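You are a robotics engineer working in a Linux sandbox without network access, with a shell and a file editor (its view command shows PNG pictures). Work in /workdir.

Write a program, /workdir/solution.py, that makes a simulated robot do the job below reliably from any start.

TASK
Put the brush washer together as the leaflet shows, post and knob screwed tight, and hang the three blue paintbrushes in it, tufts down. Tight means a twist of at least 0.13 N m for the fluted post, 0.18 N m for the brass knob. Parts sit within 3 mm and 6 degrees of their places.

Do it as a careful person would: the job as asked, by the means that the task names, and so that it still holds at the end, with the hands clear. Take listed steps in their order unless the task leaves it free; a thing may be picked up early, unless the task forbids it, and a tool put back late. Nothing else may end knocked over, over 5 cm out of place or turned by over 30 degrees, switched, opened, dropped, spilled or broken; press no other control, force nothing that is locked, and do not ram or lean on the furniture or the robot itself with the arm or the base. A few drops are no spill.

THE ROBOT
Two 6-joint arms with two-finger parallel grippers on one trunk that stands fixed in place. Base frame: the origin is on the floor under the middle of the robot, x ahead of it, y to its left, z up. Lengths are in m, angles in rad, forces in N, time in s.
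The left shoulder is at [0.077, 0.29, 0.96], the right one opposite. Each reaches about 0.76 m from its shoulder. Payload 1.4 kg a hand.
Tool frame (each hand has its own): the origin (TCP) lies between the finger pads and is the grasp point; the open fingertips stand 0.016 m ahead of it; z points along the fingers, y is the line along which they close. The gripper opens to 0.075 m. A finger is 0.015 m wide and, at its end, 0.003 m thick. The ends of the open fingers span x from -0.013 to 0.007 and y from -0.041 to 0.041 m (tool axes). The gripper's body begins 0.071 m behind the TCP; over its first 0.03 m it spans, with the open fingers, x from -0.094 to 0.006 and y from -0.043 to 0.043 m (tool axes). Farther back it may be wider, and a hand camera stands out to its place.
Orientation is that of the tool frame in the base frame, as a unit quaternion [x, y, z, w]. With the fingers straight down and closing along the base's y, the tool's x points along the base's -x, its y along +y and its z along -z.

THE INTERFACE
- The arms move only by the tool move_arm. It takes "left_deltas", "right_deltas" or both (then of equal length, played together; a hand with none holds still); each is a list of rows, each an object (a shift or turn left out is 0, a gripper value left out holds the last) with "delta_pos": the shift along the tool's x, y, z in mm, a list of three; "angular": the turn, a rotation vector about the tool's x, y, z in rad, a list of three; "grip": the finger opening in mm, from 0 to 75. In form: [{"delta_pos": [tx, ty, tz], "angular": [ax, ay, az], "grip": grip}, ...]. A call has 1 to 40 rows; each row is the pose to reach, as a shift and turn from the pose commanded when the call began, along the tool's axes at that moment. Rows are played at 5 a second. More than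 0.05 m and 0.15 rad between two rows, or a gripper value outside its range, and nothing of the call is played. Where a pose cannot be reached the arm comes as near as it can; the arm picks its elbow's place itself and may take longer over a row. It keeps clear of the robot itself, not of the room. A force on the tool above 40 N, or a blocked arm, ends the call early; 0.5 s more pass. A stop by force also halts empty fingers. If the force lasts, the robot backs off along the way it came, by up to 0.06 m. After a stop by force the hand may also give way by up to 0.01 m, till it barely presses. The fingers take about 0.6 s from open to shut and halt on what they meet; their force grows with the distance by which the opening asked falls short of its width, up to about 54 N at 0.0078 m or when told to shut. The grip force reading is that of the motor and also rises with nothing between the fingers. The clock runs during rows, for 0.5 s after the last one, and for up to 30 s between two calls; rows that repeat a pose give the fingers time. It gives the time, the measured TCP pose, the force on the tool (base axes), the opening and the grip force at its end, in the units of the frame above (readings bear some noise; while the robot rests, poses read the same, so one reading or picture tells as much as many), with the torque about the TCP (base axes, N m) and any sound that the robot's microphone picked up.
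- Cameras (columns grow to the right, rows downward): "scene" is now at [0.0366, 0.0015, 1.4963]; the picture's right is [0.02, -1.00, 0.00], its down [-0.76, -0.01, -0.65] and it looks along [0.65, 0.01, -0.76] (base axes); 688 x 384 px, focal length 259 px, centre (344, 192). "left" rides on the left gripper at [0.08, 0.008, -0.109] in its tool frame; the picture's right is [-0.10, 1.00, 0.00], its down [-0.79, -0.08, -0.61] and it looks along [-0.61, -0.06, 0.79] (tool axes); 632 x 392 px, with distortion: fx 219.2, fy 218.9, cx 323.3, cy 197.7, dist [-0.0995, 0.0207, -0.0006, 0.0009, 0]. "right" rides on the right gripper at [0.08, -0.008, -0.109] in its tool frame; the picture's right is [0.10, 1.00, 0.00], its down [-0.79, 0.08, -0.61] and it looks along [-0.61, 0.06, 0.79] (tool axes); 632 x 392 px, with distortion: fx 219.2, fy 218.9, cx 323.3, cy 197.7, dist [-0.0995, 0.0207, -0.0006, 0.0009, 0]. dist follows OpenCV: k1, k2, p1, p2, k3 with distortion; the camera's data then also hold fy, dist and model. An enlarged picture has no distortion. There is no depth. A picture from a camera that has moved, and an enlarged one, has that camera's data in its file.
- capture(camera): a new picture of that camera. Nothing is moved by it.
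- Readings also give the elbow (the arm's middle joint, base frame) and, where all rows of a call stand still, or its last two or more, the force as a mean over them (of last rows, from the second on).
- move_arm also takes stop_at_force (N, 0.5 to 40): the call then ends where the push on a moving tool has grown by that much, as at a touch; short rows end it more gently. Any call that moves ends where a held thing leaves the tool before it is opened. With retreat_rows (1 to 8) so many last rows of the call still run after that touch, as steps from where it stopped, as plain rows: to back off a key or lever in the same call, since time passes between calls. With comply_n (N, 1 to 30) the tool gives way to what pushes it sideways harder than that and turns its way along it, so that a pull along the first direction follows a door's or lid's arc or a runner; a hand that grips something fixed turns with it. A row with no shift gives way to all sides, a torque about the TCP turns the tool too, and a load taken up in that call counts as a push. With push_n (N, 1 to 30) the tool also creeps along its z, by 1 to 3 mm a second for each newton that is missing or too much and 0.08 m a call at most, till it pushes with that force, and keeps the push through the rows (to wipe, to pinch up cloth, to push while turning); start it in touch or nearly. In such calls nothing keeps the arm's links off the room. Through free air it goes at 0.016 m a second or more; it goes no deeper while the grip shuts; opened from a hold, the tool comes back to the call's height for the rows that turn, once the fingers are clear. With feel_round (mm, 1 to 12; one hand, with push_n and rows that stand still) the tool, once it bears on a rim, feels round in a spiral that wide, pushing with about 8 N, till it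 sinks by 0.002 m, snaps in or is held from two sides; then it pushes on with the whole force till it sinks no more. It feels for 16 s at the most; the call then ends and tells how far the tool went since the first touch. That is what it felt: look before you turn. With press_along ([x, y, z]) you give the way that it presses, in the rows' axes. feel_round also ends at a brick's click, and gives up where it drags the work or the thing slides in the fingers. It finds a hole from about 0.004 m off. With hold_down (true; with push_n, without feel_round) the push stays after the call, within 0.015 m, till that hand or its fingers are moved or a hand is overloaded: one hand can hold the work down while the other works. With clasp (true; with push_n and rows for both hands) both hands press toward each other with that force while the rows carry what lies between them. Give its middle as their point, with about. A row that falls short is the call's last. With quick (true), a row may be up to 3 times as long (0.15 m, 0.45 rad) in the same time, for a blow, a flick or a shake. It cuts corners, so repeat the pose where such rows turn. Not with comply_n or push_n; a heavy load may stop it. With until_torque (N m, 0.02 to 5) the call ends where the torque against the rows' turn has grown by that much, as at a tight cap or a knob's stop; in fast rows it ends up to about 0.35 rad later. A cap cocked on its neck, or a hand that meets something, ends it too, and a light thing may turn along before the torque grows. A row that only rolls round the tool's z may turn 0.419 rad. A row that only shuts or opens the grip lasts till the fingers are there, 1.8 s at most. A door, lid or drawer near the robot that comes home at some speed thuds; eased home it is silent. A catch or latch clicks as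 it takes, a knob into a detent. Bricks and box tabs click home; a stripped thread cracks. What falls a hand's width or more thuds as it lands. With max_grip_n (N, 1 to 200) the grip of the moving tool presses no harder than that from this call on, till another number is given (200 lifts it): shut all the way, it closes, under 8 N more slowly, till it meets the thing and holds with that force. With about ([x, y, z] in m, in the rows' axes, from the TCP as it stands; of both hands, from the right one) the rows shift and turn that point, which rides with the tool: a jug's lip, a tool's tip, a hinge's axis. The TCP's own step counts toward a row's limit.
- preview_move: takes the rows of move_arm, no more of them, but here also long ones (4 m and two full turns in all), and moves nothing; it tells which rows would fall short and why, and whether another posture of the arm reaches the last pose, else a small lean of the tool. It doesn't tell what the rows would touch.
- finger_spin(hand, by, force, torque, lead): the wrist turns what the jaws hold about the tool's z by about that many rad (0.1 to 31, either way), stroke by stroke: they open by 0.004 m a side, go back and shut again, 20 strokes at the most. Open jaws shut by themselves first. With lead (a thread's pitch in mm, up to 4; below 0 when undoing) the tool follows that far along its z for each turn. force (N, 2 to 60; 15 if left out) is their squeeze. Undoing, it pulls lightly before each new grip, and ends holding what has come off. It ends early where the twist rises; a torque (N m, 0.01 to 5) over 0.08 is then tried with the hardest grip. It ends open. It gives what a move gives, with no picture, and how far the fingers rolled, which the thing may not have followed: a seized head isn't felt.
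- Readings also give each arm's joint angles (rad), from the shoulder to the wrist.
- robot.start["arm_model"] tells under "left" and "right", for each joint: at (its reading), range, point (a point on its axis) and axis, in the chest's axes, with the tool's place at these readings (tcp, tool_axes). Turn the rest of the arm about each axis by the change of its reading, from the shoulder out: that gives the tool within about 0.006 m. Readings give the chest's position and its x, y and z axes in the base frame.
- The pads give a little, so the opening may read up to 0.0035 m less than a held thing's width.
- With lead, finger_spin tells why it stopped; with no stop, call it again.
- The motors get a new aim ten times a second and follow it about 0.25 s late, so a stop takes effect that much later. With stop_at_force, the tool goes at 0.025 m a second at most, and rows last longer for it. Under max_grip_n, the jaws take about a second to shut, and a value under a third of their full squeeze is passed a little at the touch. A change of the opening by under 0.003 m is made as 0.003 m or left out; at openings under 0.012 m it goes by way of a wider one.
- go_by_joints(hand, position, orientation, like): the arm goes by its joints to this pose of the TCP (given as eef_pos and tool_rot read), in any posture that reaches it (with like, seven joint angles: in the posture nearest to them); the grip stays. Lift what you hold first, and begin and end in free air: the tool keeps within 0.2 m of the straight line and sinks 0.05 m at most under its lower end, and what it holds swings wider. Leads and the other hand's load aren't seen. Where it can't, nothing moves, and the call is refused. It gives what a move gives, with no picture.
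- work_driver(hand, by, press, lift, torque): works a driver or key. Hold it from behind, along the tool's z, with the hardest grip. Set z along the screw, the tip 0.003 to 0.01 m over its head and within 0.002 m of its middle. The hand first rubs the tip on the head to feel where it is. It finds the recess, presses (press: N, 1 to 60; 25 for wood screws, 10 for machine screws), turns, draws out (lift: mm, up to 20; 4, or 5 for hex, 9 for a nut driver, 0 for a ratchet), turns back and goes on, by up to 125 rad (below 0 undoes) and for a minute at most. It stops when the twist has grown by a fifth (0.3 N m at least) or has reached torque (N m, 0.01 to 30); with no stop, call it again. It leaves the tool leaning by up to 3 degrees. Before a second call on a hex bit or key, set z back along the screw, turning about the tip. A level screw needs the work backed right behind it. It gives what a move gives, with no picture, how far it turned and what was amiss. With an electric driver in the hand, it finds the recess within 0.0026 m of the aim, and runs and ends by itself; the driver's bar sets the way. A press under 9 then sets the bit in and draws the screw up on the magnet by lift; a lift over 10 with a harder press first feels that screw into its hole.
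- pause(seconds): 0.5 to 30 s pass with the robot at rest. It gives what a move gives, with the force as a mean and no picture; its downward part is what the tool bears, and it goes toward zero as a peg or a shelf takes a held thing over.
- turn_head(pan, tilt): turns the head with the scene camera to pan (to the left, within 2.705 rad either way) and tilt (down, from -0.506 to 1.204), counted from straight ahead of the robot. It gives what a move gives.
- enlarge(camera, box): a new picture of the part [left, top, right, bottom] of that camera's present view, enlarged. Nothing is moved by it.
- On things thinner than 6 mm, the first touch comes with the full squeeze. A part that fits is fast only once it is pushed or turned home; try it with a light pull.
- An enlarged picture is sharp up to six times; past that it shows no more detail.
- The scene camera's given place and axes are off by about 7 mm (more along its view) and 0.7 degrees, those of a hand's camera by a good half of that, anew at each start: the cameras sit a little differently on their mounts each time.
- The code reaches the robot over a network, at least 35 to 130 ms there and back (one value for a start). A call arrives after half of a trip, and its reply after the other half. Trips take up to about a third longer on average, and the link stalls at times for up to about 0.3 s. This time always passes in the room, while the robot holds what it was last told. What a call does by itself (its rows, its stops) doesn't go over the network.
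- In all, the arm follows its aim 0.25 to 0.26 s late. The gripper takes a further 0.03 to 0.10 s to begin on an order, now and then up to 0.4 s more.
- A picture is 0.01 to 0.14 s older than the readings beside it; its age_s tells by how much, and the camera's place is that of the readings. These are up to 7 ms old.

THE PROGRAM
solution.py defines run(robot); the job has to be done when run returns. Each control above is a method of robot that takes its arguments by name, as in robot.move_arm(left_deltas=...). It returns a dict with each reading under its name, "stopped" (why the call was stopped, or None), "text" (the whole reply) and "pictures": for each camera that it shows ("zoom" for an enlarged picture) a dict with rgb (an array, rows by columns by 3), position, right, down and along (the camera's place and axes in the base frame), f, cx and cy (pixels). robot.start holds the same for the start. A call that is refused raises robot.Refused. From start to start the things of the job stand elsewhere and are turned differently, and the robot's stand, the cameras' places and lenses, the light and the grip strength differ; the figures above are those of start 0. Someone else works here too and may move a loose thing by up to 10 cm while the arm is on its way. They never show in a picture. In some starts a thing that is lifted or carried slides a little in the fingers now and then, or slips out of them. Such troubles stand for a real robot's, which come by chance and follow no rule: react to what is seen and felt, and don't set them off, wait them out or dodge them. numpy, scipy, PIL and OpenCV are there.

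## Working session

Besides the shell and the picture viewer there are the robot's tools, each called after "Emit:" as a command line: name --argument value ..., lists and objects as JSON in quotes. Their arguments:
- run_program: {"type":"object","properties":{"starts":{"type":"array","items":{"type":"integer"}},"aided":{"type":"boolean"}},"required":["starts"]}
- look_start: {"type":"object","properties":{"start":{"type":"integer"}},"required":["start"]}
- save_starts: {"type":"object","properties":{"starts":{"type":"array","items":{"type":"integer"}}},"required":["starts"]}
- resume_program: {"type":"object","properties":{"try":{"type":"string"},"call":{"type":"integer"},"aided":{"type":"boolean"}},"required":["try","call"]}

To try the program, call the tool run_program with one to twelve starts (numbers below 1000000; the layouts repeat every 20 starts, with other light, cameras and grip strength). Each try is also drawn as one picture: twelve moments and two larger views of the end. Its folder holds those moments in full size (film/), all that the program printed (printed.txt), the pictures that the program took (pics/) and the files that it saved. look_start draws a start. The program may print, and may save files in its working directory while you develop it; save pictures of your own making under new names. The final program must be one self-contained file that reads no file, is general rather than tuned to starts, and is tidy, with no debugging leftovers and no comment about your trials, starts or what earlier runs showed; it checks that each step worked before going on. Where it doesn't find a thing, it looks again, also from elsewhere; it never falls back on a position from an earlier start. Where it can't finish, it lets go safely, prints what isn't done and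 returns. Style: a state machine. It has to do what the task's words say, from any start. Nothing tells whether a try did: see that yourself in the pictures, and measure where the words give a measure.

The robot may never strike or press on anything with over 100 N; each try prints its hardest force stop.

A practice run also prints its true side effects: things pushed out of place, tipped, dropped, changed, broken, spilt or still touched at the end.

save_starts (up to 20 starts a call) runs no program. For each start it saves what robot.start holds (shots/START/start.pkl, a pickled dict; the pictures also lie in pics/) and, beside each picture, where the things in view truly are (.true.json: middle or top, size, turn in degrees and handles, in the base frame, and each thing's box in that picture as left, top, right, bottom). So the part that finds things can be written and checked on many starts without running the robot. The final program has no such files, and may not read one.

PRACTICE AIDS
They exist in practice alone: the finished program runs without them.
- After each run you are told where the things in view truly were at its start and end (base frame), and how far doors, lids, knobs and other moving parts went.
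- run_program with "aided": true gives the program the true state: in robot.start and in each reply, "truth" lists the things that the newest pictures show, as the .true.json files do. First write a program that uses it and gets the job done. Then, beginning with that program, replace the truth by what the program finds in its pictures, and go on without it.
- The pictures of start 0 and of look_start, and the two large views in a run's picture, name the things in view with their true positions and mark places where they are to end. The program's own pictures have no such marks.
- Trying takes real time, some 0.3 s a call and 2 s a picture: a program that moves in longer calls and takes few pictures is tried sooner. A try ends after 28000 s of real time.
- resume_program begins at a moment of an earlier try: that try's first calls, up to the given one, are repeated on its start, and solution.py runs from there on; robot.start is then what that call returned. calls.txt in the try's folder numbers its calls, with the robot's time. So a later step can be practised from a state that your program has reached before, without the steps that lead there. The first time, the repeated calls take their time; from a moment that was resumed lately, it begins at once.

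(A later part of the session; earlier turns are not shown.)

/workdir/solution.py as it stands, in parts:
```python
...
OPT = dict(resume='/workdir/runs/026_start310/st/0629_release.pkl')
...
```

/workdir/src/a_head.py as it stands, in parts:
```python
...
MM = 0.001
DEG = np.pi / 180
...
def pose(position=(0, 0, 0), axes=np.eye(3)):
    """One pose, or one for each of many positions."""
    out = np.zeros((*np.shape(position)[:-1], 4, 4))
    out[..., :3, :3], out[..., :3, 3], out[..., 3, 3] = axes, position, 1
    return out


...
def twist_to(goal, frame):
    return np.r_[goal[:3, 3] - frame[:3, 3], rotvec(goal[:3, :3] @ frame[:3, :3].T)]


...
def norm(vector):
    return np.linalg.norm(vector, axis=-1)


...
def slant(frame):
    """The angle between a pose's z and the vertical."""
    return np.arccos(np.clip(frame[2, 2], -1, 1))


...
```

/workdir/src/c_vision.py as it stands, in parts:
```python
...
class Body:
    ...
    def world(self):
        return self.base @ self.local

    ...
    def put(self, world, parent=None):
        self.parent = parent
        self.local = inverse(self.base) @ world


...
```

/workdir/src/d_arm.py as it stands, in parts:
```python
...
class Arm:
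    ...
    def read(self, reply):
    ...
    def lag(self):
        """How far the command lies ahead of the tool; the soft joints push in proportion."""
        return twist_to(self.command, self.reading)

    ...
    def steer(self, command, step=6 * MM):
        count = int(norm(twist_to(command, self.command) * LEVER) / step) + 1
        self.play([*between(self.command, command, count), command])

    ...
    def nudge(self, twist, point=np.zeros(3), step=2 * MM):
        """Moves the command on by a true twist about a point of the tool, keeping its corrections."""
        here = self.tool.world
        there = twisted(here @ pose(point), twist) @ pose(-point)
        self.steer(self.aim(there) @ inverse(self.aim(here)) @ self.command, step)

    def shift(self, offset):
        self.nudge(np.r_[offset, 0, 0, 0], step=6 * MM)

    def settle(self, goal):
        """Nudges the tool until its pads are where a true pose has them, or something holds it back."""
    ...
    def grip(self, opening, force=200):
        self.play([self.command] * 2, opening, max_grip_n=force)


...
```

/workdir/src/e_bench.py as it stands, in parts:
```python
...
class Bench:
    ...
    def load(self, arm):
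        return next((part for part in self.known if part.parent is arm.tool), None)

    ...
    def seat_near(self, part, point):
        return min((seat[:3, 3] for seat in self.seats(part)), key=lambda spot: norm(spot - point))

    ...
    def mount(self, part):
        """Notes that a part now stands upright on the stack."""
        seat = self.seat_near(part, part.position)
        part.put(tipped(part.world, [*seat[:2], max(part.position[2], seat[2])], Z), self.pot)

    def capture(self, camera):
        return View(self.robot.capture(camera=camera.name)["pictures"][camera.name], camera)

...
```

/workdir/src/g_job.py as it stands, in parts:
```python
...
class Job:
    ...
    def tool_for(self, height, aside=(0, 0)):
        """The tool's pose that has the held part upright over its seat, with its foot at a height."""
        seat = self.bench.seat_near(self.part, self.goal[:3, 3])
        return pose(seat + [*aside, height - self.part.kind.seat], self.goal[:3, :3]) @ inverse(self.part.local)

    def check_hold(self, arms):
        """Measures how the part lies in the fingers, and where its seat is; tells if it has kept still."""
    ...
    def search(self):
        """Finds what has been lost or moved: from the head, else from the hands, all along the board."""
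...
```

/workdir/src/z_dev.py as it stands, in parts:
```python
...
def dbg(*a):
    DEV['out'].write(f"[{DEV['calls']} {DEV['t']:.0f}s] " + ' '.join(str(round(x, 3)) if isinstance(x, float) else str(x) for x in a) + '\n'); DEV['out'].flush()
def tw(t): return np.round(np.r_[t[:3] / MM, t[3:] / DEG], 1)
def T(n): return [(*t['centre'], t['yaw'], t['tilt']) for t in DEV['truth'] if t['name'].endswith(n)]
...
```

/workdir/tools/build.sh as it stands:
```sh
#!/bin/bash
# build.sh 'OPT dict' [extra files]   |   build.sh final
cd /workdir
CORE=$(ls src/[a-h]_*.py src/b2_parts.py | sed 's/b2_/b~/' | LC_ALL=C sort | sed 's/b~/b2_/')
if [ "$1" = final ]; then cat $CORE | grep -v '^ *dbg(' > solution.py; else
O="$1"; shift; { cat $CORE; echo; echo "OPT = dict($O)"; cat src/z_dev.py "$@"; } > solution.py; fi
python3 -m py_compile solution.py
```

```bash
cd /workdir; cat src/z_dev.py src/x7.py; cat tools/dev.py tools/see.py tools/brief.sh tools/edit.py; ls runs | tail -30
```

```text
# ---- development harness ----
import pickle, os, sys, time, traceback, io
np.set_printoptions(precision=2, suppress=True, linewidth=200)
DEV = dict(calls=0, log=[], truth={}, views=[], out=None, t=0.0)
def dbg(*a):
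    DEV['out'].write(f"[{DEV['calls']} {DEV['t']:.0f}s] " + ' '.join(str(round(x, 3)) if isinstance(x, float) else str(x) for x in a) + '\n'); DEV['out'].flush()
def tw(t): return np.round(np.r_[t[:3] / MM, t[3:] / DEG], 1)
def T(n): return [(*t['centre'], t['yaw'], t['tilt']) for t in DEV['truth'] if t['name'].endswith(n)]
class Spy:
    def __init__(s, robot): s.robot = robot; s.start = robot.start; s.Refused = robot.Refused; s.note('start', {}, robot.start)
    def note(s, name, kw, r):
        DEV['t'] = r.get('time', DEV['t'])
        if r.get('truth'): DEV['truth'] = r['truth']
        r = dict(r); r['pictures'] = {k: {a: b for a, b in p.items() if a != 'rgb'} for k, p in r.get('pictures', {}).items()}
        DEV['log'].append((name, kw, r))
    def __getattr__(s, name):
        def call(**kw):
            DEV['calls'] += 1
            try: r = getattr(s.robot, name)(**kw)
            except s.Refused as e:
                dbg('REFUSED', name, e); DEV['log'].append((name, kw, str(e))); raise
            s.note(name, kw, r)
            if r.get('stopped'): dbg('STOP', r['stopped'])
            extra = {k: v for k, v in r.items() if not k.startswith(('left_', 'right_', 'chest', 'head')) and 'joints allow' not in k and 'stopped in' not in k and 'of its own' not in k and k not in ('stopped', 'text', 'time', 'pictures', 'truth', 'taken')}
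            if extra and name != 'preview_move': dbg('EXTRA', name, extra)
            return r
        return call
_fit = Fit.__init__
def _fit_spy(s, views, bodies, loose, blockers, *a, **k):
    before = {f: f.local for f in loose}; t = time.time()
    _fit(s, views, bodies, loose, blockers, *a, **k); t = time.time() - t
    if OPT.get('fits', 1): dbg('   fit', [v.number for v in views], ' '.join(f"{f.name or 'tool'}{tw(twist_to(f.local, before[f]))}" for f in loose), ' '.join(f"{b.name[:3]}:{s.support[b]:.2f}/{s.seen[b]}" for b in bodies if s.seen[b]), f'{t:.1f}s')
    for v in views: v.state = (v.camera.world, [(b.shape, b.world, b in bodies) for b in dict.fromkeys([*bodies, *blockers])])
Fit.__init__ = _fit_spy
_view = View.__init__
class Stub: pass
def _view_spy(s, picture, camera):
    _view(s, picture, camera); s.number = DEV['calls']; s.stub = Stub(); s.stub.__dict__.update(number=s.number, pic={k: v for k, v in picture.items() if k != 'rgb'}, state=(camera.world, []))
    DEV['views'].append(s.stub)
View.__init__ = _view_spy
View.state = property(lambda s: s.stub.state, lambda s, v: setattr(s.stub, 'state', v))
def _named():
    d = {k: v for k, v in globals().items() if isinstance(v, (Lathed, Faceted)) or (isinstance(v, type) and v.__module__ == Body.__module__)}
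    d.update({f'F{k}': v for k, v in FINGERS.items()}); d.update({f'K{k.name}': k for k in KINDS}); return d
def save(obj, path):
    ids = {id(v): k for k, v in _named().items()}
    class P(pickle.Pickler):
        def persistent_id(s, o): return 'robot' if isinstance(o, Spy) else 'none' if isinstance(o, View) else 'refused' if getattr(o, '__name__', '') == 'Refused' else ids.get(id(o))
    with open(path, 'wb') as f: P(f).dump(obj)
def load(path, robot=None):
    d = _named(); d['robot'] = robot; d['none'] = None; d['refused'] = getattr(robot, 'Refused', None)
    class U(pickle.Unpickler):
        def persistent_load(s, k): return d[k]
    return U(open(path, 'rb')).load()
def _wrap(name):
    f = getattr(Job, name)
    def g(s):
        dbg('STATE', name, s.part.name if s.part else ''); save(s, f"st/{DEV['calls']:04d}_{name}.pkl")
        if OPT.get('until') == (name, s.part.name if s.part else ''): raise SystemExit
        try: return f(s)
        except Trouble as e: dbg('TROUBLE', name, e); raise
    g.__name__ = name; setattr(Job, name, g)
STATES = """survey search choose plan approach grasp lift bring align lower retry engage take_over screw tighten release verify inspect put_down recover give_up""".split()
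for _n in STATES: _wrap(_n)
_run = run
def run(robot):
    os.makedirs('st', exist_ok=True); DEV['out'] = open('dbg.txt', 'w'); spy = Spy(robot)
    try:
        if OPT.get('resume'):
            job = load(OPT['resume'], spy)
            for arm in job.bench.arms:
                if arm.side + '_eef_pos' in robot.start: arm.read(robot.start)
            if OPT.get('script'): OPT['script'](job)
            else: job.run(getattr(job, OPT['resume'].split('/')[-1][5:-4]))
        else: _run(spy)
    except SystemExit: pass
    except Exception: dbg(traceback.format_exc()[-700:]); print(traceback.format_exc()[-80:])
    finally:
        pickle.dump(DEV['log'], open('log.pkl', 'wb')); save(DEV['views'], 'views.pkl')
def script(job):
    r = job.bench.robot; arm = job.arm
    def see(t):
        r.capture(camera='left'); print(t, [x for x in T('paintbrush') if x[2] > .8], arm.opening)
    see('start'); arm.steer(arm.reading); see('eased'); arm.grip(28 * MM); see('open'); job.withdraw(); see('out')
OPT['script'] = script
import sys, os, glob, json
sys.dont_write_bytecode=True
OPT={}
_core=sorted(glob.glob('/workdir/src/[a-h]_*.py')+['/workdir/src/b2_parts.py'],key=lambda f:f.replace('b2_','b~'))
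for _f in _core+['/workdir/src/z_dev.py']: exec(compile(open(_f).read(),_f,'exec'))
DEV['out']=sys.stdout
def rundir(n):
    a,_,b=str(n).partition('.'); return glob.glob(f'/workdir/runs/{int(a):03d}_start{b or "*"}')[0]
def grid(ims,cols):
    h=max(i.shape[0] for i in ims); w=max(i.shape[1] for i in ims); M=np.zeros((h*((len(ims)+cols-1)//cols),w*cols,3),np.uint8)
    for k,i in enumerate(ims): r,c=divmod(k,cols); M[r*h:r*h+i.shape[0],c*w:c*w+i.shape[1]]=i
    return M
def readlog(n):
    d=rundir(n); log=pickle.load(open(d+'/log.pkl','rb'))
    files=sorted([f for f in glob.glob(d+'/pics/*.png')],key=lambda f:int(os.path.basename(f).split('_')[0]))
    need=[p for _,_,r in log[1:] if isinstance(r,dict) for p in r['pictures'].values()]
    for p,f in zip(need,files[len(files)-len(need):]): p['file']=f
    for k,p in log[0][2]['pictures'].items(): p['file']=f'{d}/pics/000_{k}.png'
    return log
def withrgb(p): return dict(p,rgb=cv2.imread(p['file'])[...,::-1])
def draw(v,bodies,blockers,sc=1,flip=False,text='',gamma=1):
    im=cv2.resize(np.ascontiguousarray((255*(v.rgb[...,::-1]/255)**gamma).astype(np.uint8)),None,fx=sc,fy=sc,interpolation=cv2.INTER_CUBIC if sc>1 else cv2.INTER_AREA)
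    for k,b in enumerate(bodies):
        for u in (outline(v,b,blockers)[1]+0.5)*sc-0.5:
            cv2.circle(im,(int(round(u[0]*4)),int(round(u[1]*4))),3,[(0,0,255),(0,255,0),(255,0,255),(0,255,255)][k%4],-1,cv2.LINE_AA,2)
    if flip: im=np.ascontiguousarray(im[::-1,::-1])
    cv2.putText(im,text,(3,14),0,0.5,(0,255,255),1)
    return im
class Replay:
    class Refused(Exception): pass
    def __init__(s,n,at=0):
        s.log=readlog(n); s.at=at; s.start=s.full(s.log[0][2])
    def full(s,r): return dict(r,pictures={k:withrgb(p) for k,p in r['pictures'].items() if os.path.exists(p['file'])})
    def __getattr__(s,name):
        def call(**kw):
            s.at+=1
            if s.at>=len(s.log) or s.log[s.at][0]!=name: print('DIVERGED',s.at,name); raise SystemExit
            r=s.log[s.at][2]
            if isinstance(r,str): raise s.Refused(r)
            return s.full(r)
        return call
# see.py run [-r] [-cN] [-sSIZE] numbers...   (-r: raw)
exec(open('/workdir/tools/dev.py').read())
n=sys.argv[1]; log=readlog(n); stubs={s.number:s for s in load(rundir(n)+'/views.pkl')}; ims=[]; cols=3; size=520; raw=False
for a in sys.argv[2:]:
    if a=='-r': raw=not raw; continue
    if a.startswith('-c'): cols=int(a[2:]); continue
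    if a.startswith('-s'): size=int(a[2:]); continue
    lo,hi=(a.split(':')*2)[:2]
    for k in sorted(stubs):
        if not int(lo)<=k<=int(hi): continue
        s=stubs[k]; p=withrgb(list(log[k][2]['pictures'].values())[0]); v=View(p,Body(s.state[0])); B=[(Body(w,sh),f) for sh,w,f in s.state[1]]; cam=log[k][1]['camera']
        ims.append(draw(v,[b for b,f in B if f and not raw],[b for b,f in B],min(size/v.size[0],size*0.7/v.size[1]),cam!='scene',f'{k} {cam}',0.8))
cv2.imwrite('/workdir/v/a.png',grid(ims,min(cols,len(ims))))
#!/bin/bash
for d in /workdir/runs/$1*; do echo $d; grep -v '   fit' $d/dbg.txt | grep -v 'STATE\|choose\| down\| held \| goal\|gripped\|stroke .* True' | sed 's/\[([^]]*)\]//g; s/  */ /g; s/ \[\]//g' | cut -c1-${3:-170} | head -${2:-70}; done
def sub(path, a, b):
    path = '/workdir/src/' + path
    s = open(path).read(); assert s.count(a) == 1, (path, a, s.count(a)); open(path, 'w').write(s.replace(a, b))
def span(path, a, b, new):
    path = '/workdir/src/' + path
    s = open(path).read(); i = s.index(a); j = s.index(b, i + 1) if b else len(s); open(path, 'w').write(s[:i] + new + s[j:])
023_start51
023_start55
024_start200
024_start201
024_start202
024_start203
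024_start204
024_start205
024_start206
024_start207
024_start208
024_start209
024_start215
024_start217
025_start202
025_start208
025_start217
026_start304
026_start305
026_start308
026_start310
026_start311
026_start312
026_start313
026_start314
026_start316
026_start317
026_start318
026_start319
027_start310
```

```bash
cd /workdir; grep -v '   fit\|   choose' runs/026_start310/dbg.txt | awk -F'[][ ]' '$2>=560 && $2<=650' | cut -c1-260; echo ------; grep -v '   fit\|   choose' runs/026_start313/dbg.txt | awk -F'[][ ]' '$2>=600 && $2<=660' | cut -c1-260; cat runs/027_start310/printed.txt
```

```text
[560 1147s] down [-0.11  0.25  1.33] 0.309 [-0.5 -0.9  0.5] [ 2.6 -0.  -2.1 -0.1 -0.1 -0.1]
[561 1148s] down [0.51 0.24 0.45] 0.662 [-0.6 -0.2  1.3] [ 1.9 -0.  -5.2 -0.4  0.1 -0.1]
[565 1148s] held 0.0148 [-0.5  0.1 -1.6 -0.  -0.3  0. ] 0.841
[565 1148s] lowered [0.07 0.28 0.33] 0.572
[565 1148s] STATE release brush
[568 1156s] STATE verify brush
[572 1156s] seated brush [0.35 0.43 0.33] 0.075 [(0.468, -0.045, 0.767, -94.0, 0)] [(0.459, -0.214, 0.758, -90.0, 90), (0.478, -0.013, 0.868, -123.0, 0), (0.459, -0.364, 0.758, -90.0, 90)]
[572 1156s] STATE choose brush
[572 1156s] STATE plan brush
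[574 1170s] plan brush right 0.681 lean 80.0
[575 1172s] STATE approach brush
[578 1176s] STATE grasp brush
[584 1185s] gripped 0.0148 [ 0.6 -1.2  0.5]
[584 1185s] STATE lift brush
[587 1186s] held 0.0148 [ 0.1  0.1  0.  -0.  -0.   0. ] 0.828
[587 1186s] STATE bring brush
[587 1186s] goal 0.993
[593 1200s] held 0.0148 [ 0.1  0.1 -0.2 -0.   0.1  0. ] 0.88
[593 1200s] STATE align brush
[599 1207s] held 0.0148 [-0.1  0.1  0.6 -0.  -0.3  0. ] 0.886
[599 1207s] STATE lower brush
[600 1210s] down [-2.13 -0.7  68.91] 0.476 [-0.5 -0.7  0.3] [ 3.   1.2  1.8  0.3 -0.5  0.1]
[601 1211s] down [-1.48 -0.37 68.05] 0.219 [-0.9 -1.2  0.1] [ 3.8  1.4  2.4  0.2 -0.6 -0.3]
[602 1212s] down [-0.2  -0.2  67.02] 0.145 [-0.2 -0.5 -0.5] [ 3.6  1.5  3.2  0.3 -0.7 -0. ]
[603 1214s] down [ 0.01  0.3  66.52] 0.066 [-0.2 -0.3 -0.5] [ 3.5  1.1  2.2  0.3 -0.7  0.1]
[604 1214s] down [ 0.06 -0.07 65.55] 0.148 [-0.1 -0.3 -0.1] [ 3.4  1.3  1.7  0.2 -0.5 -0.3]
[605 1216s] down [ 0.73  0.29 64.12] 0.04 [-0.9 -0.4 -0.5] [ 2.7  1.   1.6  0.3 -0.5 -0.1]
[606 1217s] down [ 0.73  0.39 64.01] 0.04 [ 0.  -0.3  0. ] [ 2.2  0.7  1.4  0.3 -0.5 -0.1]
[607 1218s] down [ 0.47 -0.5  63.46] 0.41 [1.1 0.9 1.5] [ 2.   1.3  1.7  0.1 -0.2  0. ]
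[608 1219s] down [ 0.07  0.17 60.32] 0.081 [-0.7  0.6  0. ] [ 2.2  0.8  0.8  0.2 -0.3 -0.1]
[609 1220s] down [ 0.61  0.44 56.3 ] 0.076 [ 0.  -0.1  0.5] [ 1.6  0.5  0.8  0.2 -0.5 -0.1]
[610 1222s] down [ 0.39  0.42 52.89] 0.08 [-0.5 -0.6  0.9] [ 1.9  0.6  0.2  0.2 -0.3  0.1]
[611 1223s] down [ 0.91  0.4  49.78] 0.095 [-0.2 -0.2  0.5] [ 1.3  0.6 -0.7  0.3 -0.3  0. ]
[612 1224s] down [-0.01 -0.04 45.06] 0.0 [ 0.4  0.  -0.2] [ 1.9  0.9  0.   0.2 -0.3  0.1]
[613 1226s] down [ 0.3   0.26 41.96] 0.082 [-0.4 -0.9  0.1] [ 1.6  0.6 -0.9  0.2 -0.3 -0.1]
[614 1227s] down [ 0.08  0.72 37.53] 0.081 [ 0.4 -0.3  0.9] [ 1.8  0.1 -0.4  0.2 -0.3  0.1]
[615 1228s] down [-0.18  0.5  33.11] 0.1 [-0.4  0.2 -0.6] [ 2.   0.1 -0.   0.2 -0.2  0.1]
[616 1230s] down [-0.11  0.16 29.  ] 0.0 [0.3 0.1 0.5] [ 2.   0.4  0.1  0.2 -0.3  0.2]
[617 1231s] down [ 0.43 -0.27 24.39] 0.061 [ 0.2 -0.1  1.5] [ 1.4  0.8  0.7  0.2 -0.4  0.2]
[618 1232s] down [ 0.37  0.5  21.06] 0.06 [ 0.4 -0.2  0.5] [ 1.5  0.   0.   0.2 -0.4  0.2]
[619 1233s] down [ 0.12  0.28 16.95] 0.06 [ 1.   0.5 -1.2] [ 1.7  0.3  0.1  0.2 -0.4  0.2]
[620 1235s] down [ 0.25  0.36 12.84] 0.069 [-0.7 -0.1 -0.2] [ 1.6  0.2  0.2  0.2 -0.4  0. ]
[621 1236s] down [0.03 0.82 8.7 ] 0.058 [-0.9 -0.8 -0.1] [ 1.8 -0.3  0.4  0.2 -0.4  0.2]
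[622 1237s] down [0.28 0.19 3.7 ] 0.058 [0.2 0.5 0.3] [ 1.6  0.   1.4  0.2 -0.4  0.2]
[623 1239s] down [0.1  0.18 0.6 ] 0.086 [0.1 0.3 0.2] [ 1.7  0.   0.5  0.2 -0.3  0. ]
[624 1240s] down [1.07 0.59 0.22] 0.664 [ 0.2 -0.2  1.1] [ 0.8 -0.3 -3.1 -0.   0.3  0.2]
[625 1241s] down [1.37 0.72 0.17] 1.307 [-1.4 -1.   1.7] [ 0.  -0.6 -7.  -0.3  1.2 -0. ]
[629 1241s] held 0.0148 [ 0.1  0.  -0.2 -0.  -0.1  0. ] 0.913
[629 1241s] lowered [1.29 0.27 0.42] 1.48
[629 1241s] STATE release brush
[632 1250s] STATE verify brush
[636 1250s] TROUBLE verify the brush is not where it was
[636 1250s] STATE recover brush
[639 1255s] STATE search brush
[648 1267s] FOUND brush [ 631.2  -104.09  758.36] [-0.1   0.99  0.  ] [(0.459, -0.214, 0.758, -90.0, 90), (0.478, -0.013, 0.868, -123.0, 0), (0.498, -0.061, 0.87, -59.0, 24)]
------
[603 1126s] held 0.0144 [ 1.   0.1  1.9 -0.  -0.4  0. ] 0.868
[603 1126s] STATE align brush
[609 1132s] held 0.0144 [ 1.1  0.2  1.6 -0.  -0.4  0. ] 0.877
[609 1132s] STATE lower brush
[610 1135s] down [-0.12 -0.85 70.13] 0.273 [-0.6 -0.5 -0.4] [-0.   2.3  0.7  0.2 -0.   0.1]
[611 1136s] down [-0.13 -0.83 70.25] 0.213 [0.2 0.  0.2] [ 0.1  2.9  0.3  0.3 -0.   0.1]
[612 1137s] down [ 0.3   0.35 69.06] 0.149 [ 0.2  0.7 -0.2] [-0.2  2.3  1.2  0.1 -0.   0.2]
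[613 1138s] down [-0.21  0.16 67.05] 0.197 [-0.2 -0.4  0.1] [ 0.   2.2  1.7  0.1 -0.2  0. ]
[614 1139s] down [ 0.02 -0.35 65.75] 0.145 [ 0.  0. -1.] [-0.   2.6  1.5 -0.  -0.2  0.1]
[615 1140s] down [ 0.42  0.55 64.34] 0.158 [-0.8  0.1  1. ] [-0.5  2.   1.4 -0.1 -0.3  0. ]
[616 1141s] down [ 0.42  0.45 64.34] 0.159 [ 0.5 -0.5 -0.3] [-0.8  1.7  1.1 -0.2 -0.3 -0.1]
[617 1142s] down [-0.39 -0.04 62.81] 0.348 [ 0.   0.2 -0.4] [-0.3  1.9  2.3  0.2 -0.3 -0.2]
[618 1143s] down [-0.34 -0.46 60.31] 0.344 [-0.7  0.3  0.7] [-0.3  2.3  0.8  0.2 -0.2 -0. ]
[619 1144s] down [-0.2   0.22 56.19] 0.348 [-0.6  0.   0.3] [-0.3  1.8  0.9  0.3 -0.2  0. ]
[620 1145s] down [ 0.21  0.32 52.79] 0.333 [ 0.4  0.3 -0.1] [-0.7  1.7  0.3  0.2 -0.1 -0.2]
[621 1147s] down [-0.43 -0.2  48.38] 0.349 [ 1.3 -0.2 -0.1] [-0.1  2.2  0.8  0.3 -0.1 -0. ]
[622 1148s] down [ 0.    0.28 44.77] 0.374 [ 0.4  0.5 -0.7] [-0.5  1.7  0.4  0.2 -0.  -0. ]
[623 1149s] down [-0.38  0.18 40.56] 0.335 [ 0.2 -0.5  0.6] [-0.2  1.8  0.6  0.2 -0.1 -0.2]
[624 1150s] down [ 0.17  0.55 36.92] 0.35 [0.3 0.3 1. ] [-0.7  1.5  0.2  0.3 -0.2  0. ]
[625 1151s] down [-0.11  0.05 33.43] 0.263 [-0.8 -0.3  0.3] [-0.4  2.  -0.3  0.2 -0.1 -0.1]
[626 1152s] down [-0.06  0.13 29.42] 0.376 [0.  0.2 0.6] [-0.5  1.9 -0.3  0.2 -0.  -0. ]
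[627 1154s] down [-0.34  0.22 24.7 ] 0.337 [ 0.5 -0.4  0.4] [-0.2  1.8  0.4  0.2 -0.1 -0.2]
[628 1155s] down [-0.49  0.1  21.19] 0.378 [ 1.   0.6 -0.1] [-0.   1.9 -0.   0.2 -0.  -0. ]
[629 1156s] down [-0.56 -0.32 17.06] 0.348 [0.5 0.1 0.3] [ 0.   2.3  0.1  0.3 -0.2  0. ]
[630 1157s] down [-0.32 -0.14 12.44] 0.349 [-0.7  0.6  0.1] [ 0.   2.3  0.7  0.4 -0.1  0. ]
[631 1158s] down [-0.28 -0.65  8.53] 0.274 [0.  1.5 0.5] [ 0.   2.8  0.6  0.3 -0.1  0.1]
[632 1159s] down [-0.26  0.24  5.24] 0.158 [-0.4 -0.5 -0.1] [ 0.1  2.2 -0.1  0.1 -0.1  0. ]
[633 1160s] down [-0.12 -0.19  1.11] 0.049 [ 0.4 -0.6  0.2] [-0.   2.6  0.   0.2 -0.2  0.2]
[634 1162s] down [ 0.7   0.63 -0.04] 0.799 [-1.4  0.8  0.7] [-0.9  1.8 -2.7 -0.   0.6 -0. ]
[635 1163s] down [1.6  0.55 0.32] 1.477 [-0.5 -0.7  2.3] [-2.1  1.7 -7.  -0.2  1.6 -0.2]
[639 1163s] held 0.0144 [ 1.   0.3  1.6 -0.  -0.1  0.1] 0.915
[639 1163s] lowered [0.55 1.36 0.75] 1.733
[639 1163s] STATE release brush
[642 1170s] STATE verify brush
[646 1170s] TROUBLE verify the brush is not where it was
[646 1170s] STATE recover brush
[649 1175s] STATE search brush
[658 1187s] FOUND brush [ 666.24 -105.62  758.21] [ 0.07 -1.   -0.  ] [(0.459, -0.264, 0.758, -90.0, 90), (0.483, -0.064, 0.868, -131.0, 0), (0.5, -0.117, 0.87, -81.0, 23)]
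start [(0.478, -0.013, 0.868, -123.0, 0), (0.493, -0.07, 0.869, -63.0, 1)] 0.0148
eased [(0.478, -0.013, 0.868, -123.0, 0), (0.493, -0.07, 0.869, -63.0, 1)] 0.0148
open [(0.476, -0.012, 0.869, -85.0, 2), (0.493, -0.069, 0.869, -19.0, 2)] 0.0277
out [(0.477, -0.013, 0.868, -85.0, 0), (0.493, -0.069, 0.868, -19.0, 0)] 0.0277
```

```bash
cd /workdir; cat > tools/jolts.py <<'EOF'
import sys,glob,pickle,re,numpy as np
for d in sorted(glob.glob(f'/workdir/runs/{sys.argv[1]}_*')):
    log=pickle.load(open(d+'/log.pkl','rb')); L=open(d+'/dbg.txt').read().splitlines()
    out=[]
    for i,l in enumerate(L):
        m=re.match(r'\[(\d+) .*STATE release brush',l)
        if not m: continue
        c=int(m.group(1))
        tr=lambda k:[t for t in log[k][2]['truth'] if t['name'].endswith('paintbrush') and t['centre'][2]>.8]
        ks=[k for k in range(len(log)) if isinstance(log[k][2],dict) and log[k][2].get('truth') and log[k][0]=='capture']
        b=max([k for k in ks if k<=c][-2:],key=lambda k:len(tr(k))); aft=[k for k in ks if k>c][:2]
        if not aft: continue
        a=max(aft,key=lambda k:len(tr(k)))
        s=[]
        for t in tr(a):
            if not tr(b): continue
            u=min(tr(b),key=lambda u:np.linalg.norm(np.subtract(u['centre'],t['centre'])))
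            s.append(f"{(t['yaw']-u['yaw']+180)%360-180:4.0f}/{t['tilt']}")
        down=[x for x in L[:i] if '] down' in x][-1]; low=[x for x in L[:i] if '] lowered' in x][-1]
        print(d[-3:],c,' '.join(s).ljust(22),re.sub(' +',' ',down.split('down')[1]),'|',re.sub(' +',' ',low.split('lowered')[1]))
EOF
python3 tools/jolts.py 026
```

```text
304 561    0/0                  [1.13 0.87 0.4 ] 0.719 [-1.4 -0.8 3.3] [ -1.9 -1.7 -10.7 -0.2 1. 0.6] |  [1.4 1.33 0.39] 0.832
304 624    0/0    0/0           [1.63 0.62 0.6 ] 0.839 [-1.1 -1.6 3. ] [-2.4 -1.8 -7.2 -0.8 0.9 0.1] |  [1.26 0.98 0.33] 0.721
304 683  -36/9    8/0    3/1    [0.71 1.46 1.45] 1.39 [-2.2 -2.2 4. ] [-1.1 -2.8 -7.1 -1.3 1. 0.1] |  [0.39 0.17 0.42] 1.347
305 523    0/0                  [1.64 0.18 1.35] 0.489 [-3.9 1.7 4. ] [-0.6 -2.8 -7.2 -0.5 0.7 -0.3] |  [1.18 0.52 0.67] 0.467
305 594    0/0    0/0           [1.59 0.3 0.96] 0.839 [-1. -0.9 3. ] [-1.1 -1.4 -6.1 -0.5 0.9 -0.4] |  [0.96 1.6 0.59] 0.721
305 660    0/0    0/0    0/0    [2.2 1.06 0.69] 1.657 [-2.6 -1.9 3.9] [-2.2 -1.9 -9.5 -1.5 1.7 0. ] |  [ 0.92 -0.12 0.64] 0.564
308 571    1/0                  [0.81 0.62 0.39] 0.661 [-1. -0.7 2.2] [-2.2 -0.4 -6.8 -0.4 1. -0.1] |  [0.62 0.92 0.4 ] 0.762
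308 638    0/0    0/0           [1.95 1.53 0.1 ] 1.656 [-2.2 -1.2 2.7] [-3.9 -1.5 -7.2 -0.6 2. -0.5] |  [-0.81 1.14 0.5 ] 0.977
308 701    0/0    0/0    0/0    [0.6 0.78 0.27] 0.863 [-0.7 -1.4 3.9] [-2.4 -0. -7.1 -1. 0.9 -0.8] |  [0.29 0.38 0.45] 0.874
310 565    0/0                  [0.51 0.24 0.45] 0.662 [-0.6 -0.2 1.3] [ 1.9 -0. -5.2 -0.4 0.1 -0.1] |  [0.07 0.28 0.33] 0.572
310 629    0/0    4/24          [1.37 0.72 0.17] 1.307 [-1.4 -1. 1.7] [ 0. -0.6 -7. -0.3 1.2 -0. ] |  [1.29 0.27 0.42] 1.48
311 546    0/0                  [0.65 0.78 1.12] 0.334 [-0.4 -0.8 1.4] [-1.9 -1.2 -7.4 -0.1 0.5 0.2] |  [-0.1 1.33 0.74] 0.274
311 618   15/0    0/0           [1.82 1.51 0.71] 1.725 [-2.5 -1.8 1.8] [-4. -2.4 -9.9 -1.1 1.6 -0. ] |  [-0.69 0.29 0.56] 1.752
311 681    0/0    0/0    0/0    [0.52 1.46 0.91] 1.236 [-2.3 -2.2 2. ] [-2.8 -2.1 -7.5 -0.9 0.9 -0.3] |  [0.35 0.8 0.49] 1.359
312 559    1/0                  [0.97 1.32 0.23] 0.736 [ 0.2 -1. 1.4] [ -2.8 -2.5 -10.8 -0.9 1.3 -0. ] |  [0.23 1.28 0.56] 0.538
312 629    0/0    0/0           [0.73 0.89 0.55] 0.614 [-0.5 -1.1 1.9] [-3.4 -2.5 -8.9 -0.6 1.4 0.1] |  [0.32 1.16 0.59] 0.679
312 695    0/0    0/0    0/0    [1.13 0.82 0.63] 1.168 [-2.8 -1.3 3.4] [ -3.1 -2.7 -11.2 -1.3 1.7 -0. ] |  [ 0.97 -0.4 0.49] 1.01
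313 571    0/0                  [ 1.23 0.14 -0.08] 1.106 [ 0.4 -0.7 2.7] [-1.9 1.1 -7. -0.9 1.1 0.5] |  [1.26 0.01 0.48] 1.231
313 639   -2/0  -23/23          [1.6 0.55 0.32] 1.477 [-0.5 -0.7 2.3] [-2.1 1.7 -7. -0.2 1.6 -0.2] |  [0.55 1.36 0.75] 1.733
314 858    0/0                  [ 0.64 0.94 -0.13] 0.882 [-0.5 -1. 0.7] [ 0.9 -1.4 -5.3 -0.6 0.6 -0.2] |  [-0.31 1.51 0.31] 0.71
314 918    2/0   -7/0           [ 0.09 0.35 -0.32] 1.493 [-1.8 -1.2 1.8] [ 0.9 0.3 -6.7 -0.7 1.4 -0.6] |  [-0.72 0.69 0.52] 1.693
314 988   -5/0    2/0   -2/0    [0.47 0.27 0.48] 1.155 [-0.3 -0.9 2.6] [ 0.3 -0.4 -5.2 -0.9 0.7 0. ] |  [0.21 0.75 0.16] 0.885
316 569    0/0                  [0.84 0.87 0.21] 0.546 [-2.3 -0.7 3.1] [-2. -1.7 -7.9 -0.7 0.6 -0.3] |  [2.04 0.85 0.58] 0.521
316 633   16/0    9/0           [1.28 1.01 0.62] 0.977 [-0.1 -0.6 1.5] [-3.4 -1.8 -6.5 -0.6 1.2 -0.3] |  [0.62 1.32 0.78] 0.905
316 702    0/0    0/0    0/0    [1.18 1.59 0.55] 1.082 [-0.2 -1.6 1.3] [-1.8 -2.8 -6.5 -1. 0.9 -0.4] |  [1.87 0.53 0.47] 1.045
317 602    0/0                  [1.54 0.34 0.2 ] 1.091 [-1.7 0.1 3.1] [-3.8 -1.9 -9.4 -0.8 1.5 0.2] |  [1.44 0.79 0.53] 1.086
317 670    1/0    0/0           [1.78 1.49 0.12] 1.289 [-1.4 -1.2 2.4] [-4.5 -2.2 -6.6 -0.6 1.7 0. ] |  [1.62 0.13 0.39] 0.826
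317 732   14/0    0/0    0/0    [1.13 1.51 0.58] 1.529 [-3.1 -2. 3.8] [-3.4 -2.9 -5.3 -1.4 1.5 -0.1] |  [1.14 0.36 0.63] 1.125
318 563    0/0                  [ 1.88 0.42 -0.03] 1.121 [-0.8 -2. 2.3] [-4. 0.3 -9. -0.5 1.6 0.6] |  [1.35 0.64 0.25] 0.976
318 628    0/0    0/0           [ 1.22 1.35 -0.27] 1.346 [-0.8 -1.1 2.7] [-2.4 -0.1 -6.9 -0.6 1.8 0.2] |  [1.21 0.89 0.51] 1.42
318 689    0/0    0/0    0/0    [0.93 1.09 0.43] 1.189 [-1.4 -2.4 2.5] [-1.7 -0. -4.9 -0.6 1.4 0. ] |  [0.96 0.2 0.41] 0.845
319 591    0/0                  [0.7 0.45 0.42] 0.597 [-0.7 -0.1 1.1] [-2.3 -1.9 -5.8 -0.3 0.8 -0. ] |  [-0.88 1.45 0.45] 0.41
319 661    0/0    0/0           [0.81 0.67 1.31] 0.885 [-1.1 -1. 1.3] [-3.1 -1.4 -6.3 -0.1 1.1 -0.2] |  [-0.39 1.44 0.69] 1.31
319 729    1/0    0/0    0/0    [ 0.73 -0.14 0.34] 1.198 [-1. -2.1 2. ] [-3.2 -0. -7.2 -0.8 1.3 0.5] |  [0.53 0.39 0.36] 1.128
```

```bash
cd /workdir; cp -r src old/src_e; ls runs/026_start310/st | sed -n '/05[89]/,/064/p'; cat > src/x8.py <<'EOF'
def script(job):
    r = job.bench.robot; arm = job.arm; part = job.part; bench = job.bench; kind = part.kind
    def see():
        r.capture(camera='left'); return np.array([x[3:] for x in T('paintbrush') if x[2] > .8])
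    def lower(stop):
        unhindered = arm.lag[2]
        for _ in range(70):
            before = job.height
            miss = twist_to(job.tool_for(before) @ part.local, part.world)
            centred = norm(miss[:2]) < 0.7 * MM
            if before > kind.entry - 2 * MM: gain, drop = 0.7, 1.5 * MM if centred else 0.3 * MM
            else: gain, drop = 0 if centred else 0.4, 4 * MM
            if stop > 0: drop = min(drop, max(before - kind.seat - stop, 0.7 * MM))
            arm.nudge(gain * miss - drop * np.r_[Z, 0, 0, 0], part.local[:3, 3])
            borne = unhindered - arm.lag[2] > (5 if before - job.height < drop / 3 else 10) * MM
            if borne or job.height < kind.seat + stop: break
    for n, v in enumerate(OPT['variants']):
        lower(-2 * MM if v in 'AD' else 1.0 * MM)
        a = see(); h = job.height - kind.seat; lag = tw(arm.lag); sl = slant(part.world) / DEG
        arm.steer(arm.reading)
        if v in 'CD': arm.grip(0, 8); arm.grip(0, 1)
        o = arm.opening
        arm.grip(28 * MM, 1 if v in 'CD' else 200)
        b = see(); r.pause(seconds=1.5); c = see()
        print(v, f'h {h/MM:.1f} lag {lag[2]} slant {sl:.1f} o {o/MM:.1f}->{arm.opening/MM:.0f} yaw', (c[:, 0] - a[:, 0] + 180) % 360 - 180, 'tilt', b[:, 1], c[:, 1])
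        if c[:, 1].max() > 10: break
        bench.mount(part); part.put(pose(bench.seat_near(part, part.position), part.world[:3, :3]), bench.pot)
        arm.settle(part.world @ job.hold)
        arm.grip(0, 30); part.put(part.world, arm.tool); arm.shift(12 * MM * Z)
        job.check_hold(bench.arms)
OPT['script'] = script
EOF
tools/build.sh "resume='/workdir/runs/026_start310/st/0599_lower.pkl', variants='BCDBCDBCDBCDBCDAAAA'" src/x8.py
```

```text
0584_lift.pkl
0587_bring.pkl
0593_align.pkl
0599_lower.pkl
0629_release.pkl
0632_verify.pkl
0636_recover.pkl
0639_search.pkl
0651_choose.pkl
0651_plan.pkl
0652_recover.pkl
0655_search.pkl
0663_choose.pkl
0663_plan.pkl
0663_recover.pkl
0666_search.pkl
0674_choose.pkl
0674_plan.pkl
0674_recover.pkl
0677_search.pkl
0685_choose.pkl
0685_plan.pkl
0685_recover.pkl
0688_search.pkl
0696_choose.pkl
0696_plan.pkl
0696_recover.pkl
0699_search.pkl
0707_choose.pkl
0707_plan.pkl
0707_recover.pkl
0710_search.pkl
0718_choose.pkl
0718_plan.pkl
0718_recover.pkl
0721_search.pkl
0729_choose.pkl
0729_plan.pkl
0729_recover.pkl
0732_search.pkl
0740_choose.pkl
0740_plan.pkl
0740_recover.pkl
0743_search.pkl
0751_choose.pkl
0751_plan.pkl
0751_recover.pkl
0754_search.pkl
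0762_choose.pkl
0762_plan.pkl
0762_recover.pkl
0765_search.pkl
0773_choose.pkl
0773_give_up.pkl
0773_plan.pkl
0773_recover.pkl
```

Emit:
resume_program --try "026_start310" --call 599 --aided true

```text
start 310: the program ran to its end; ended at 1608 s after 396 calls; force stops 0; side effects: washer brush2 is still touched; picture: runs/028_start310/film.png
truly, at the start (base frame, m): washer sieve middle [0.355, 0.168, 0.753], turned -79.0 degrees; brush holder disc middle [0.52, 0.121, 0.752], turned 165.0 degrees; blue paintbrush middle [0.46, -0.215, 0.758], turned -90.0 degrees; blue paintbrush middle [0.46, -0.29, 0.758], turned -90.0 degrees; blue paintbrush middle [0.46, -0.365, 0.758], turned -90.0 degrees; fluted post middle [0.39, 0.265, 0.787], turned -90.0 degrees; brass knob middle [0.463, 0.341, 0.75], turned -121.0 degrees; washer pot middle [0.47, -0.045, 0.767], turned -90.0 degrees; brush washer board middle [0.44, -0.045, 0.744], turned -90.0 degrees
truly, at the end (base frame, m): washer sieve middle [0.47, -0.046, 0.771], turned -94.0 degrees; brush holder disc middle [0.469, -0.046, 0.853], turned 169.0 degrees; blue paintbrush middle [0.459, -0.214, 0.758], turned -90.0 degrees; blue paintbrush middle [0.477, -0.012, 0.868], turned -123.0 degrees; blue paintbrush middle [0.495, -0.067, 0.876], turned -93.0 degrees; fluted post middle [0.469, -0.045, 0.828], turned -118.0 degrees; brass knob middle [0.469, -0.045, 0.872], turned -162.0 degrees; washer pot middle [0.469, -0.045, 0.767], turned -92.0 degrees; brush washer board middle [0.44, -0.045, 0.744], turned -90.0 degrees; brush washer leaflet middle [0.749, -0.154, 0.863], turned -83.0 degrees
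B h 1.0 lag 0.7 slant 0.2 o 14.8->28 yaw [-1.  0.] tilt [0. 0.] [0. 0.]
C h 0.2 lag 0.9 slant 0.3 o 15.2->28 yaw [ 0. -1.] tilt [0. 0.] [0. 0.]
D h -0.0 lag -3.8 slant 1.0 o 15.2->28 yaw [0. 0.] tilt [0. 0.] [0. 0.]
B h 0.7 lag 0.7 slant 0.2 o 14.8->28 yaw [0. 0.] tilt [0. 0.] [0. 0.]
C h 0.6 lag 1.7 slant 0.2 o 15.2->28 yaw [0. 0.] tilt [0. 0.] [0. 0.]
D h 0.3 lag -3.5 slant 0.9 o 15.2->28 yaw [  0. -17.] tilt [0. 6.] [0. 0.]
B h -0.1 lag 0.7 slant 0.3 o 14.8->28 yaw [0. 0.] tilt [0. 0.] [0. 0.]
C h 0.8 lag -0.3 slant 0.2 o 15.6->28 yaw [0. 0.] tilt [0. 0.] [0. 0.]
D h -0.0 lag -2.8 slant 0.7 o 15.6->28 yaw [0. 1.] tilt [0. 0.] [0. 0.]
B h -0.0 lag 1.8 slant 0.5 o 14.8->28 yaw [0. 0.] tilt [0. 0.] [0. 0.]
C h 0.2 lag -0.2 slant 0.2 o 15.6->28 yaw [0. 0.] tilt [0. 0.] [0. 0.]
D h 0.0 lag -3.9 slant 1.1 o 15.6->28 yaw [0. 0.] tilt [0. 0.] [0. 0.]
B h 0.7 lag -0.5 slant 0.2 o 14.8->28 yaw [0. 0.] tilt [0. 0.] [0. 0.]
C h 1.0 lag -0.3 slant 0.2 o 15.6->28 yaw [0. 0.] tilt [0. 0.] [0. 0.]
D h 0.0 lag -5.4 slant 1.2 o 15.6->28 yaw [-2. -9.] tilt [0. 0.] [0. 0.]
A h 0.3 lag -5.6 slant 1.0 o 14.8->28 yaw [1. 0.] tilt [0. 0.] [0. 0.]
A h -0.0 lag -3.9 slant 0.8 o 14.8->28 yaw [ 1. -1.] tilt [0. 0.] [0. 0.]
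A h 0.2 lag -3.5 slant 0.8 o 14.8->28 yaw [0. 0.] tilt [0. 0.] [0. 0.]
A h 0.1 lag -5.1 slant 0.7 o 14.8->28 yaw [0. 0.] tilt [0. 0.] [0. 0.]
```

```bash
cd /workdir; awk -F'[][ ]' '$2>=632 && $2<=664' runs/026_start310/dbg.txt | cut -c1-220 | head -70; python3 tools/see.py 026.310 -c3 -s520 635 636 648 650 651
```

```text
[632 1250s] STATE verify brush
[633 1250s]    fit [633] tool[-0.5  0.2 -0.1 -0.  -0.   0. ] boa:0.91/69 pot:0.61/80 sie:0.96/26 kno:0.81/16 bru:0.87/52 bru:0.08/24 bru:0.68/60 pos:0.84/25 dis:0.91/55 0.2s
[634 1250s]    fit [634] tool[-1.8  0.3  0.1  0.   0.1  0. ] boa:0.91/33 pot:0.90/91 sie:0.20/5 kno:0.88/17 bru:0.89/27 bru:0.24/59 pos:0.83/35 dis:0.88/41 0.2s
[636 1250s]    fit [633, 634, 635, 636] tool[ 0.4 -0.5 -0.1  0.   0.  -0. ] tool[ 0.4  0.2  0.1 -0.  -0.   0.1] brush[ 1.1 -0.7  1.3 -2.5 -0.7  0. ] pot[ 0.2 -0.1  0.  -0.  -0.   0.3] boa:0.94/184 pot:0.83/398 sie:0.88/4
[636 1250s] TROUBLE verify the brush is not where it was
[636 1250s] STATE recover brush
[639 1255s] STATE search brush
[648 1267s]    fit [648] scene[ 0.3 -0.1 -0.1  0.   0.   0. ] pot[-0.2 -0.8 -0.   0.1 -0.   0.1] boa:0.99/553 pot:0.88/121 sie:0.94/17 kno:0.93/30 bru:0.95/39 bru:0.84/69 dis:0.84/88 0.5s
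[648 1267s]    fit [648] brush[-1.9 -3.6 -0.  -0.1 -0.   4.3] bru:0.63/70 0.1s
[648 1267s]    fit [648] brush[-2.5 -6.3 -0.   0.   0.  -1.2] bru:0.69/67 0.1s
[648 1267s]    fit [648] brush[ 6.5 -2.9  0.1  0.  -0.1  1.9] bru:0.48/50 0.1s
[648 1267s]    fit [648] brush[-1.7  0.8 -0.  -0.  -0.   0.5] bru:0.55/66 0.1s
[648 1267s]    fit [648] brush[ 1.9 -0.2  0.   0.   0.  -0. ] bru:0.19/36 0.1s
[648 1267s]    fit [648] brush[-0.3 -3.8  0.   0.  -0.   0. ] bru:0.29/49 0.1s
[648 1267s]    choose brush 15/1 16/1 7/0 12/0 -2/0 2/0
[648 1267s] FOUND brush [ 631.2  -104.09  758.36] [-0.1   0.99  0.  ] [(0.459, -0.214, 0.758, -90.0, 90), (0.478, -0.013, 0.868, -123.0, 0), (0.498, -0.061, 0.87, -59.0, 24)]
[650 1276s]    fit [650] tool[-0.2 -0.6  0.1  0.1  0.1 -0.1] boa:0.95/44 pot:0.77/95 sie:0.67/6 kno:0.81/16 bru:0.67/58 pos:0.61/28 dis:0.84/63 bru:0.32/38 0.2s
[651 1276s]    fit [648, 650, 651] brush[ 6.3  0.4 -3.3 -3.4 -0.4 -1.7] bru:0.49/204 0.1s
[651 1276s]    fit [648, 650, 651] brush[-2.1 -0.8  0.9 12.1  1.2  9.7] bru:0.38/239 0.1s
[651 1276s]    fit [648, 650, 651] brush[ 5.5 -0.  -2.5 -1.4 -0.2  0. ] bru:0.51/215 0.1s
[651 1276s]    fit [648, 650, 651] brush[-1.7 -4.9  2.5  9.5  1.   8. ] bru:0.37/229 0.2s
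[651 1276s]    fit [648, 650, 651] brush[ 4.2 -7.1 -0.6 -0.1 -0.   1. ] bru:0.52/236 0.1s
[651 1276s]    fit [648, 650, 651] brush[ 1.2 -7.5 -0.3  6.6  0.7  5.6] bru:0.40/210 0.1s
[651 1276s]    fit [648, 650, 651] brush[ 5.6 -5.4 -3.6  2.8  0.3  3.1] bru:0.50/246 0.1s
[651 1276s]    fit [648, 650, 651] brush[-1.4 -6.1  3.  -1.1 -0.1 -0.7] bru:0.37/193 0.1s
[651 1276s]    fit [648, 650, 651] brush[ 3.5 -2.7 -2.   1.   0.1  1.4] bru:0.53/239 0.1s
[651 1276s]    fit [648, 650, 651] brush[ 1.6 -6.8  1.8 -3.9 -0.4 -1.8] bru:0.38/177 0.1s
[651 1276s]    fit [648, 650, 651] brush[ 2.7 -7.2 -1.3  2.7  0.3  2.6] bru:0.52/242 0.1s
[651 1276s]    fit [648, 650, 651] brush[ 1.3 -8.  -0.1 -7.7 -0.8 -6.2] bru:0.41/161 0.1s
[651 1276s]    fit [648, 650, 651] brush[ 2.6 -9.3 -1.6  4.3  0.4  3.8] bru:0.51/238 0.2s
[651 1276s]    fit [648, 650, 651] brush[-2.6 -5.5  4.4 -1.6 -0.2 -0.8] bru:0.41/147 0.2s
[651 1276s]    fit [648, 650, 651] brush[ 0.6 -2.5  0.9 -6.6 -0.7 -4.8] bru:0.41/138 0.1s
[651 1276s]    fit [648, 650, 651] brush[ 0.3 -0.4 -0.   0.5  0.1  0.9] bru:0.47/102 0.1s
[651 1276s]    fit [648, 650, 651] brush[ 0.  -3.3  0.6 -1.3 -0.1 -0.7] bru:0.59/92 0.1s
[651 1276s]    fit [648, 650, 651] brush[ 0.7 -5.4  0.4 -3.3 -0.3 -2.3] bru:0.55/92 0.1s
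[651 1276s]    fit [648, 650, 651] brush[ 0.5 -3.3  0.5 -1.3 -0.1 -0.7] bru:0.56/89 0.1s
[651 1276s]    choose brush 20/0 11/0 26/0 12/0 33/0 14/0 29/0 7/0 30/0 11/0 31/0 11/0 27/0 8/0 13/0 10/0 13/1 14/1 12/0
[651 1276s]    fit [648, 650, 651] tool[-0.  -0.6  0.1  0.  -0.1 -0.1] brush[ 3.5 -5.1 -4.   0.6  0.1  0.3] boa:0.99/652 pot:0.85/216 sie:0.87/23 kno:0.89/46 bru:0.76/97 bru:0.84/69 pos:0.59/27 dis:0.85/151 bru:0.50/240 
[651 1276s]    fit [650, 651] brush[ 0.1 -0.1 -0.1 -0.  -0.  -0.1] bru:0.46/179 0.1s
[651 1276s] STATE choose brush
[651 1276s] STATE plan brush
[652 1284s] plan brush right -0.038 lean -110.0
[652 1284s] TROUBLE plan the brush cannot be taken as it lies
[652 1284s] STATE recover brush
[655 1290s] STATE search brush
[663 1291s]    fit [663] scene[ 0.  -0.2 -0.   0.  -0.   0. ] pot[ 0.1  0.1 -0.   0.1 -0.   0.2] boa:0.99/553 pot:0.88/121 sie:0.94/17 kno:0.93/30 bru:0.92/39 bru:0.86/69 dis:0.86/87 bru:0.62/66 0.3s
[663 1291s] STATE choose brush
[663 1291s] STATE plan brush
[663 1291s] plan brush right -0.038 lean -110.0
[663 1291s] TROUBLE plan the brush cannot be taken as it lies
[663 1291s] STATE recover brush
```

View /workdir/v/a.png

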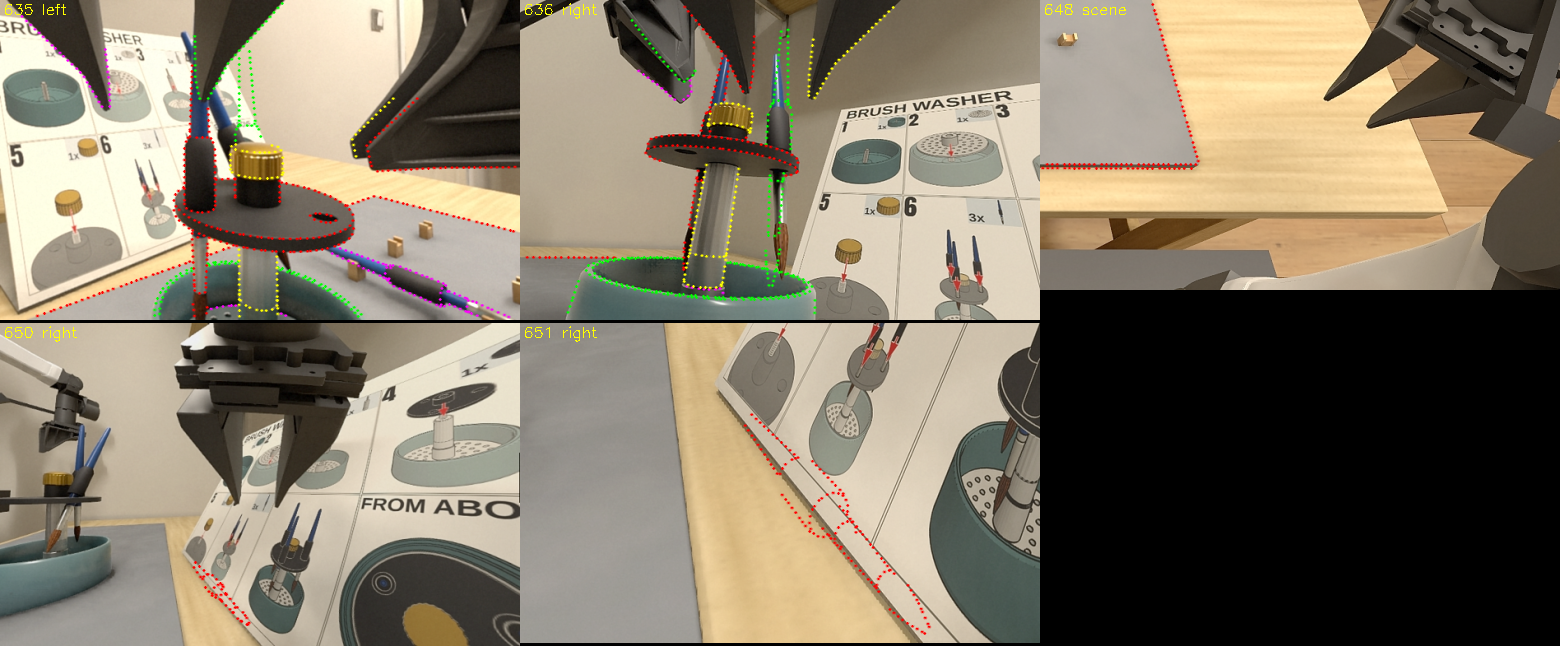

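```bash
cd /workdir; cat > /tmp/pins.py <<'EOF'
import glob,re,numpy as np
for d in sorted(glob.glob('/workdir/runs/0[12]*/dbg.txt')):
    L=open(d).read().splitlines()
    for i,l in enumerate(L):
        if 'FOUND' not in l or 'FOUND pot' in l: continue
        m=re.search(r'FOUND (\w+) \[([^\]]*)\]',l); p=np.array(m.group(2).split(),float)
        tr=[np.array(x.split(',')[:3],float)*1000 for x in re.findall(r'\(([^)]*)\)',l)]
        err=min([np.linalg.norm(t-p) for t in tr],default=-1)
        for j in range(i+1,min(i+40,len(L)-2)):
            if '   choose' in L[j]:
                best=max([tuple(map(int,x.split('/'))) for x in L[j].split()[4:] if '/' in x],default=None)
                print(d.split('/')[-2],l.split()[0],m.group(1),f'err {err:.0f}',best,L[j+2].split()[-2]); break
EOF
python3 /tmp/pins.py
```

```text
Traceback (most recent call last):
  File "/tmp/pins.py", line 11, in <module>
    best=max([tuple(map(int,x.split('/'))) for x in L[j].split()[4:] if '/' in x],default=None)
              ~~~~~^^^^^^^^^^^^^^^^^^^^^^^
ValueError: invalid literal for int() with base 10: '0.91'
```

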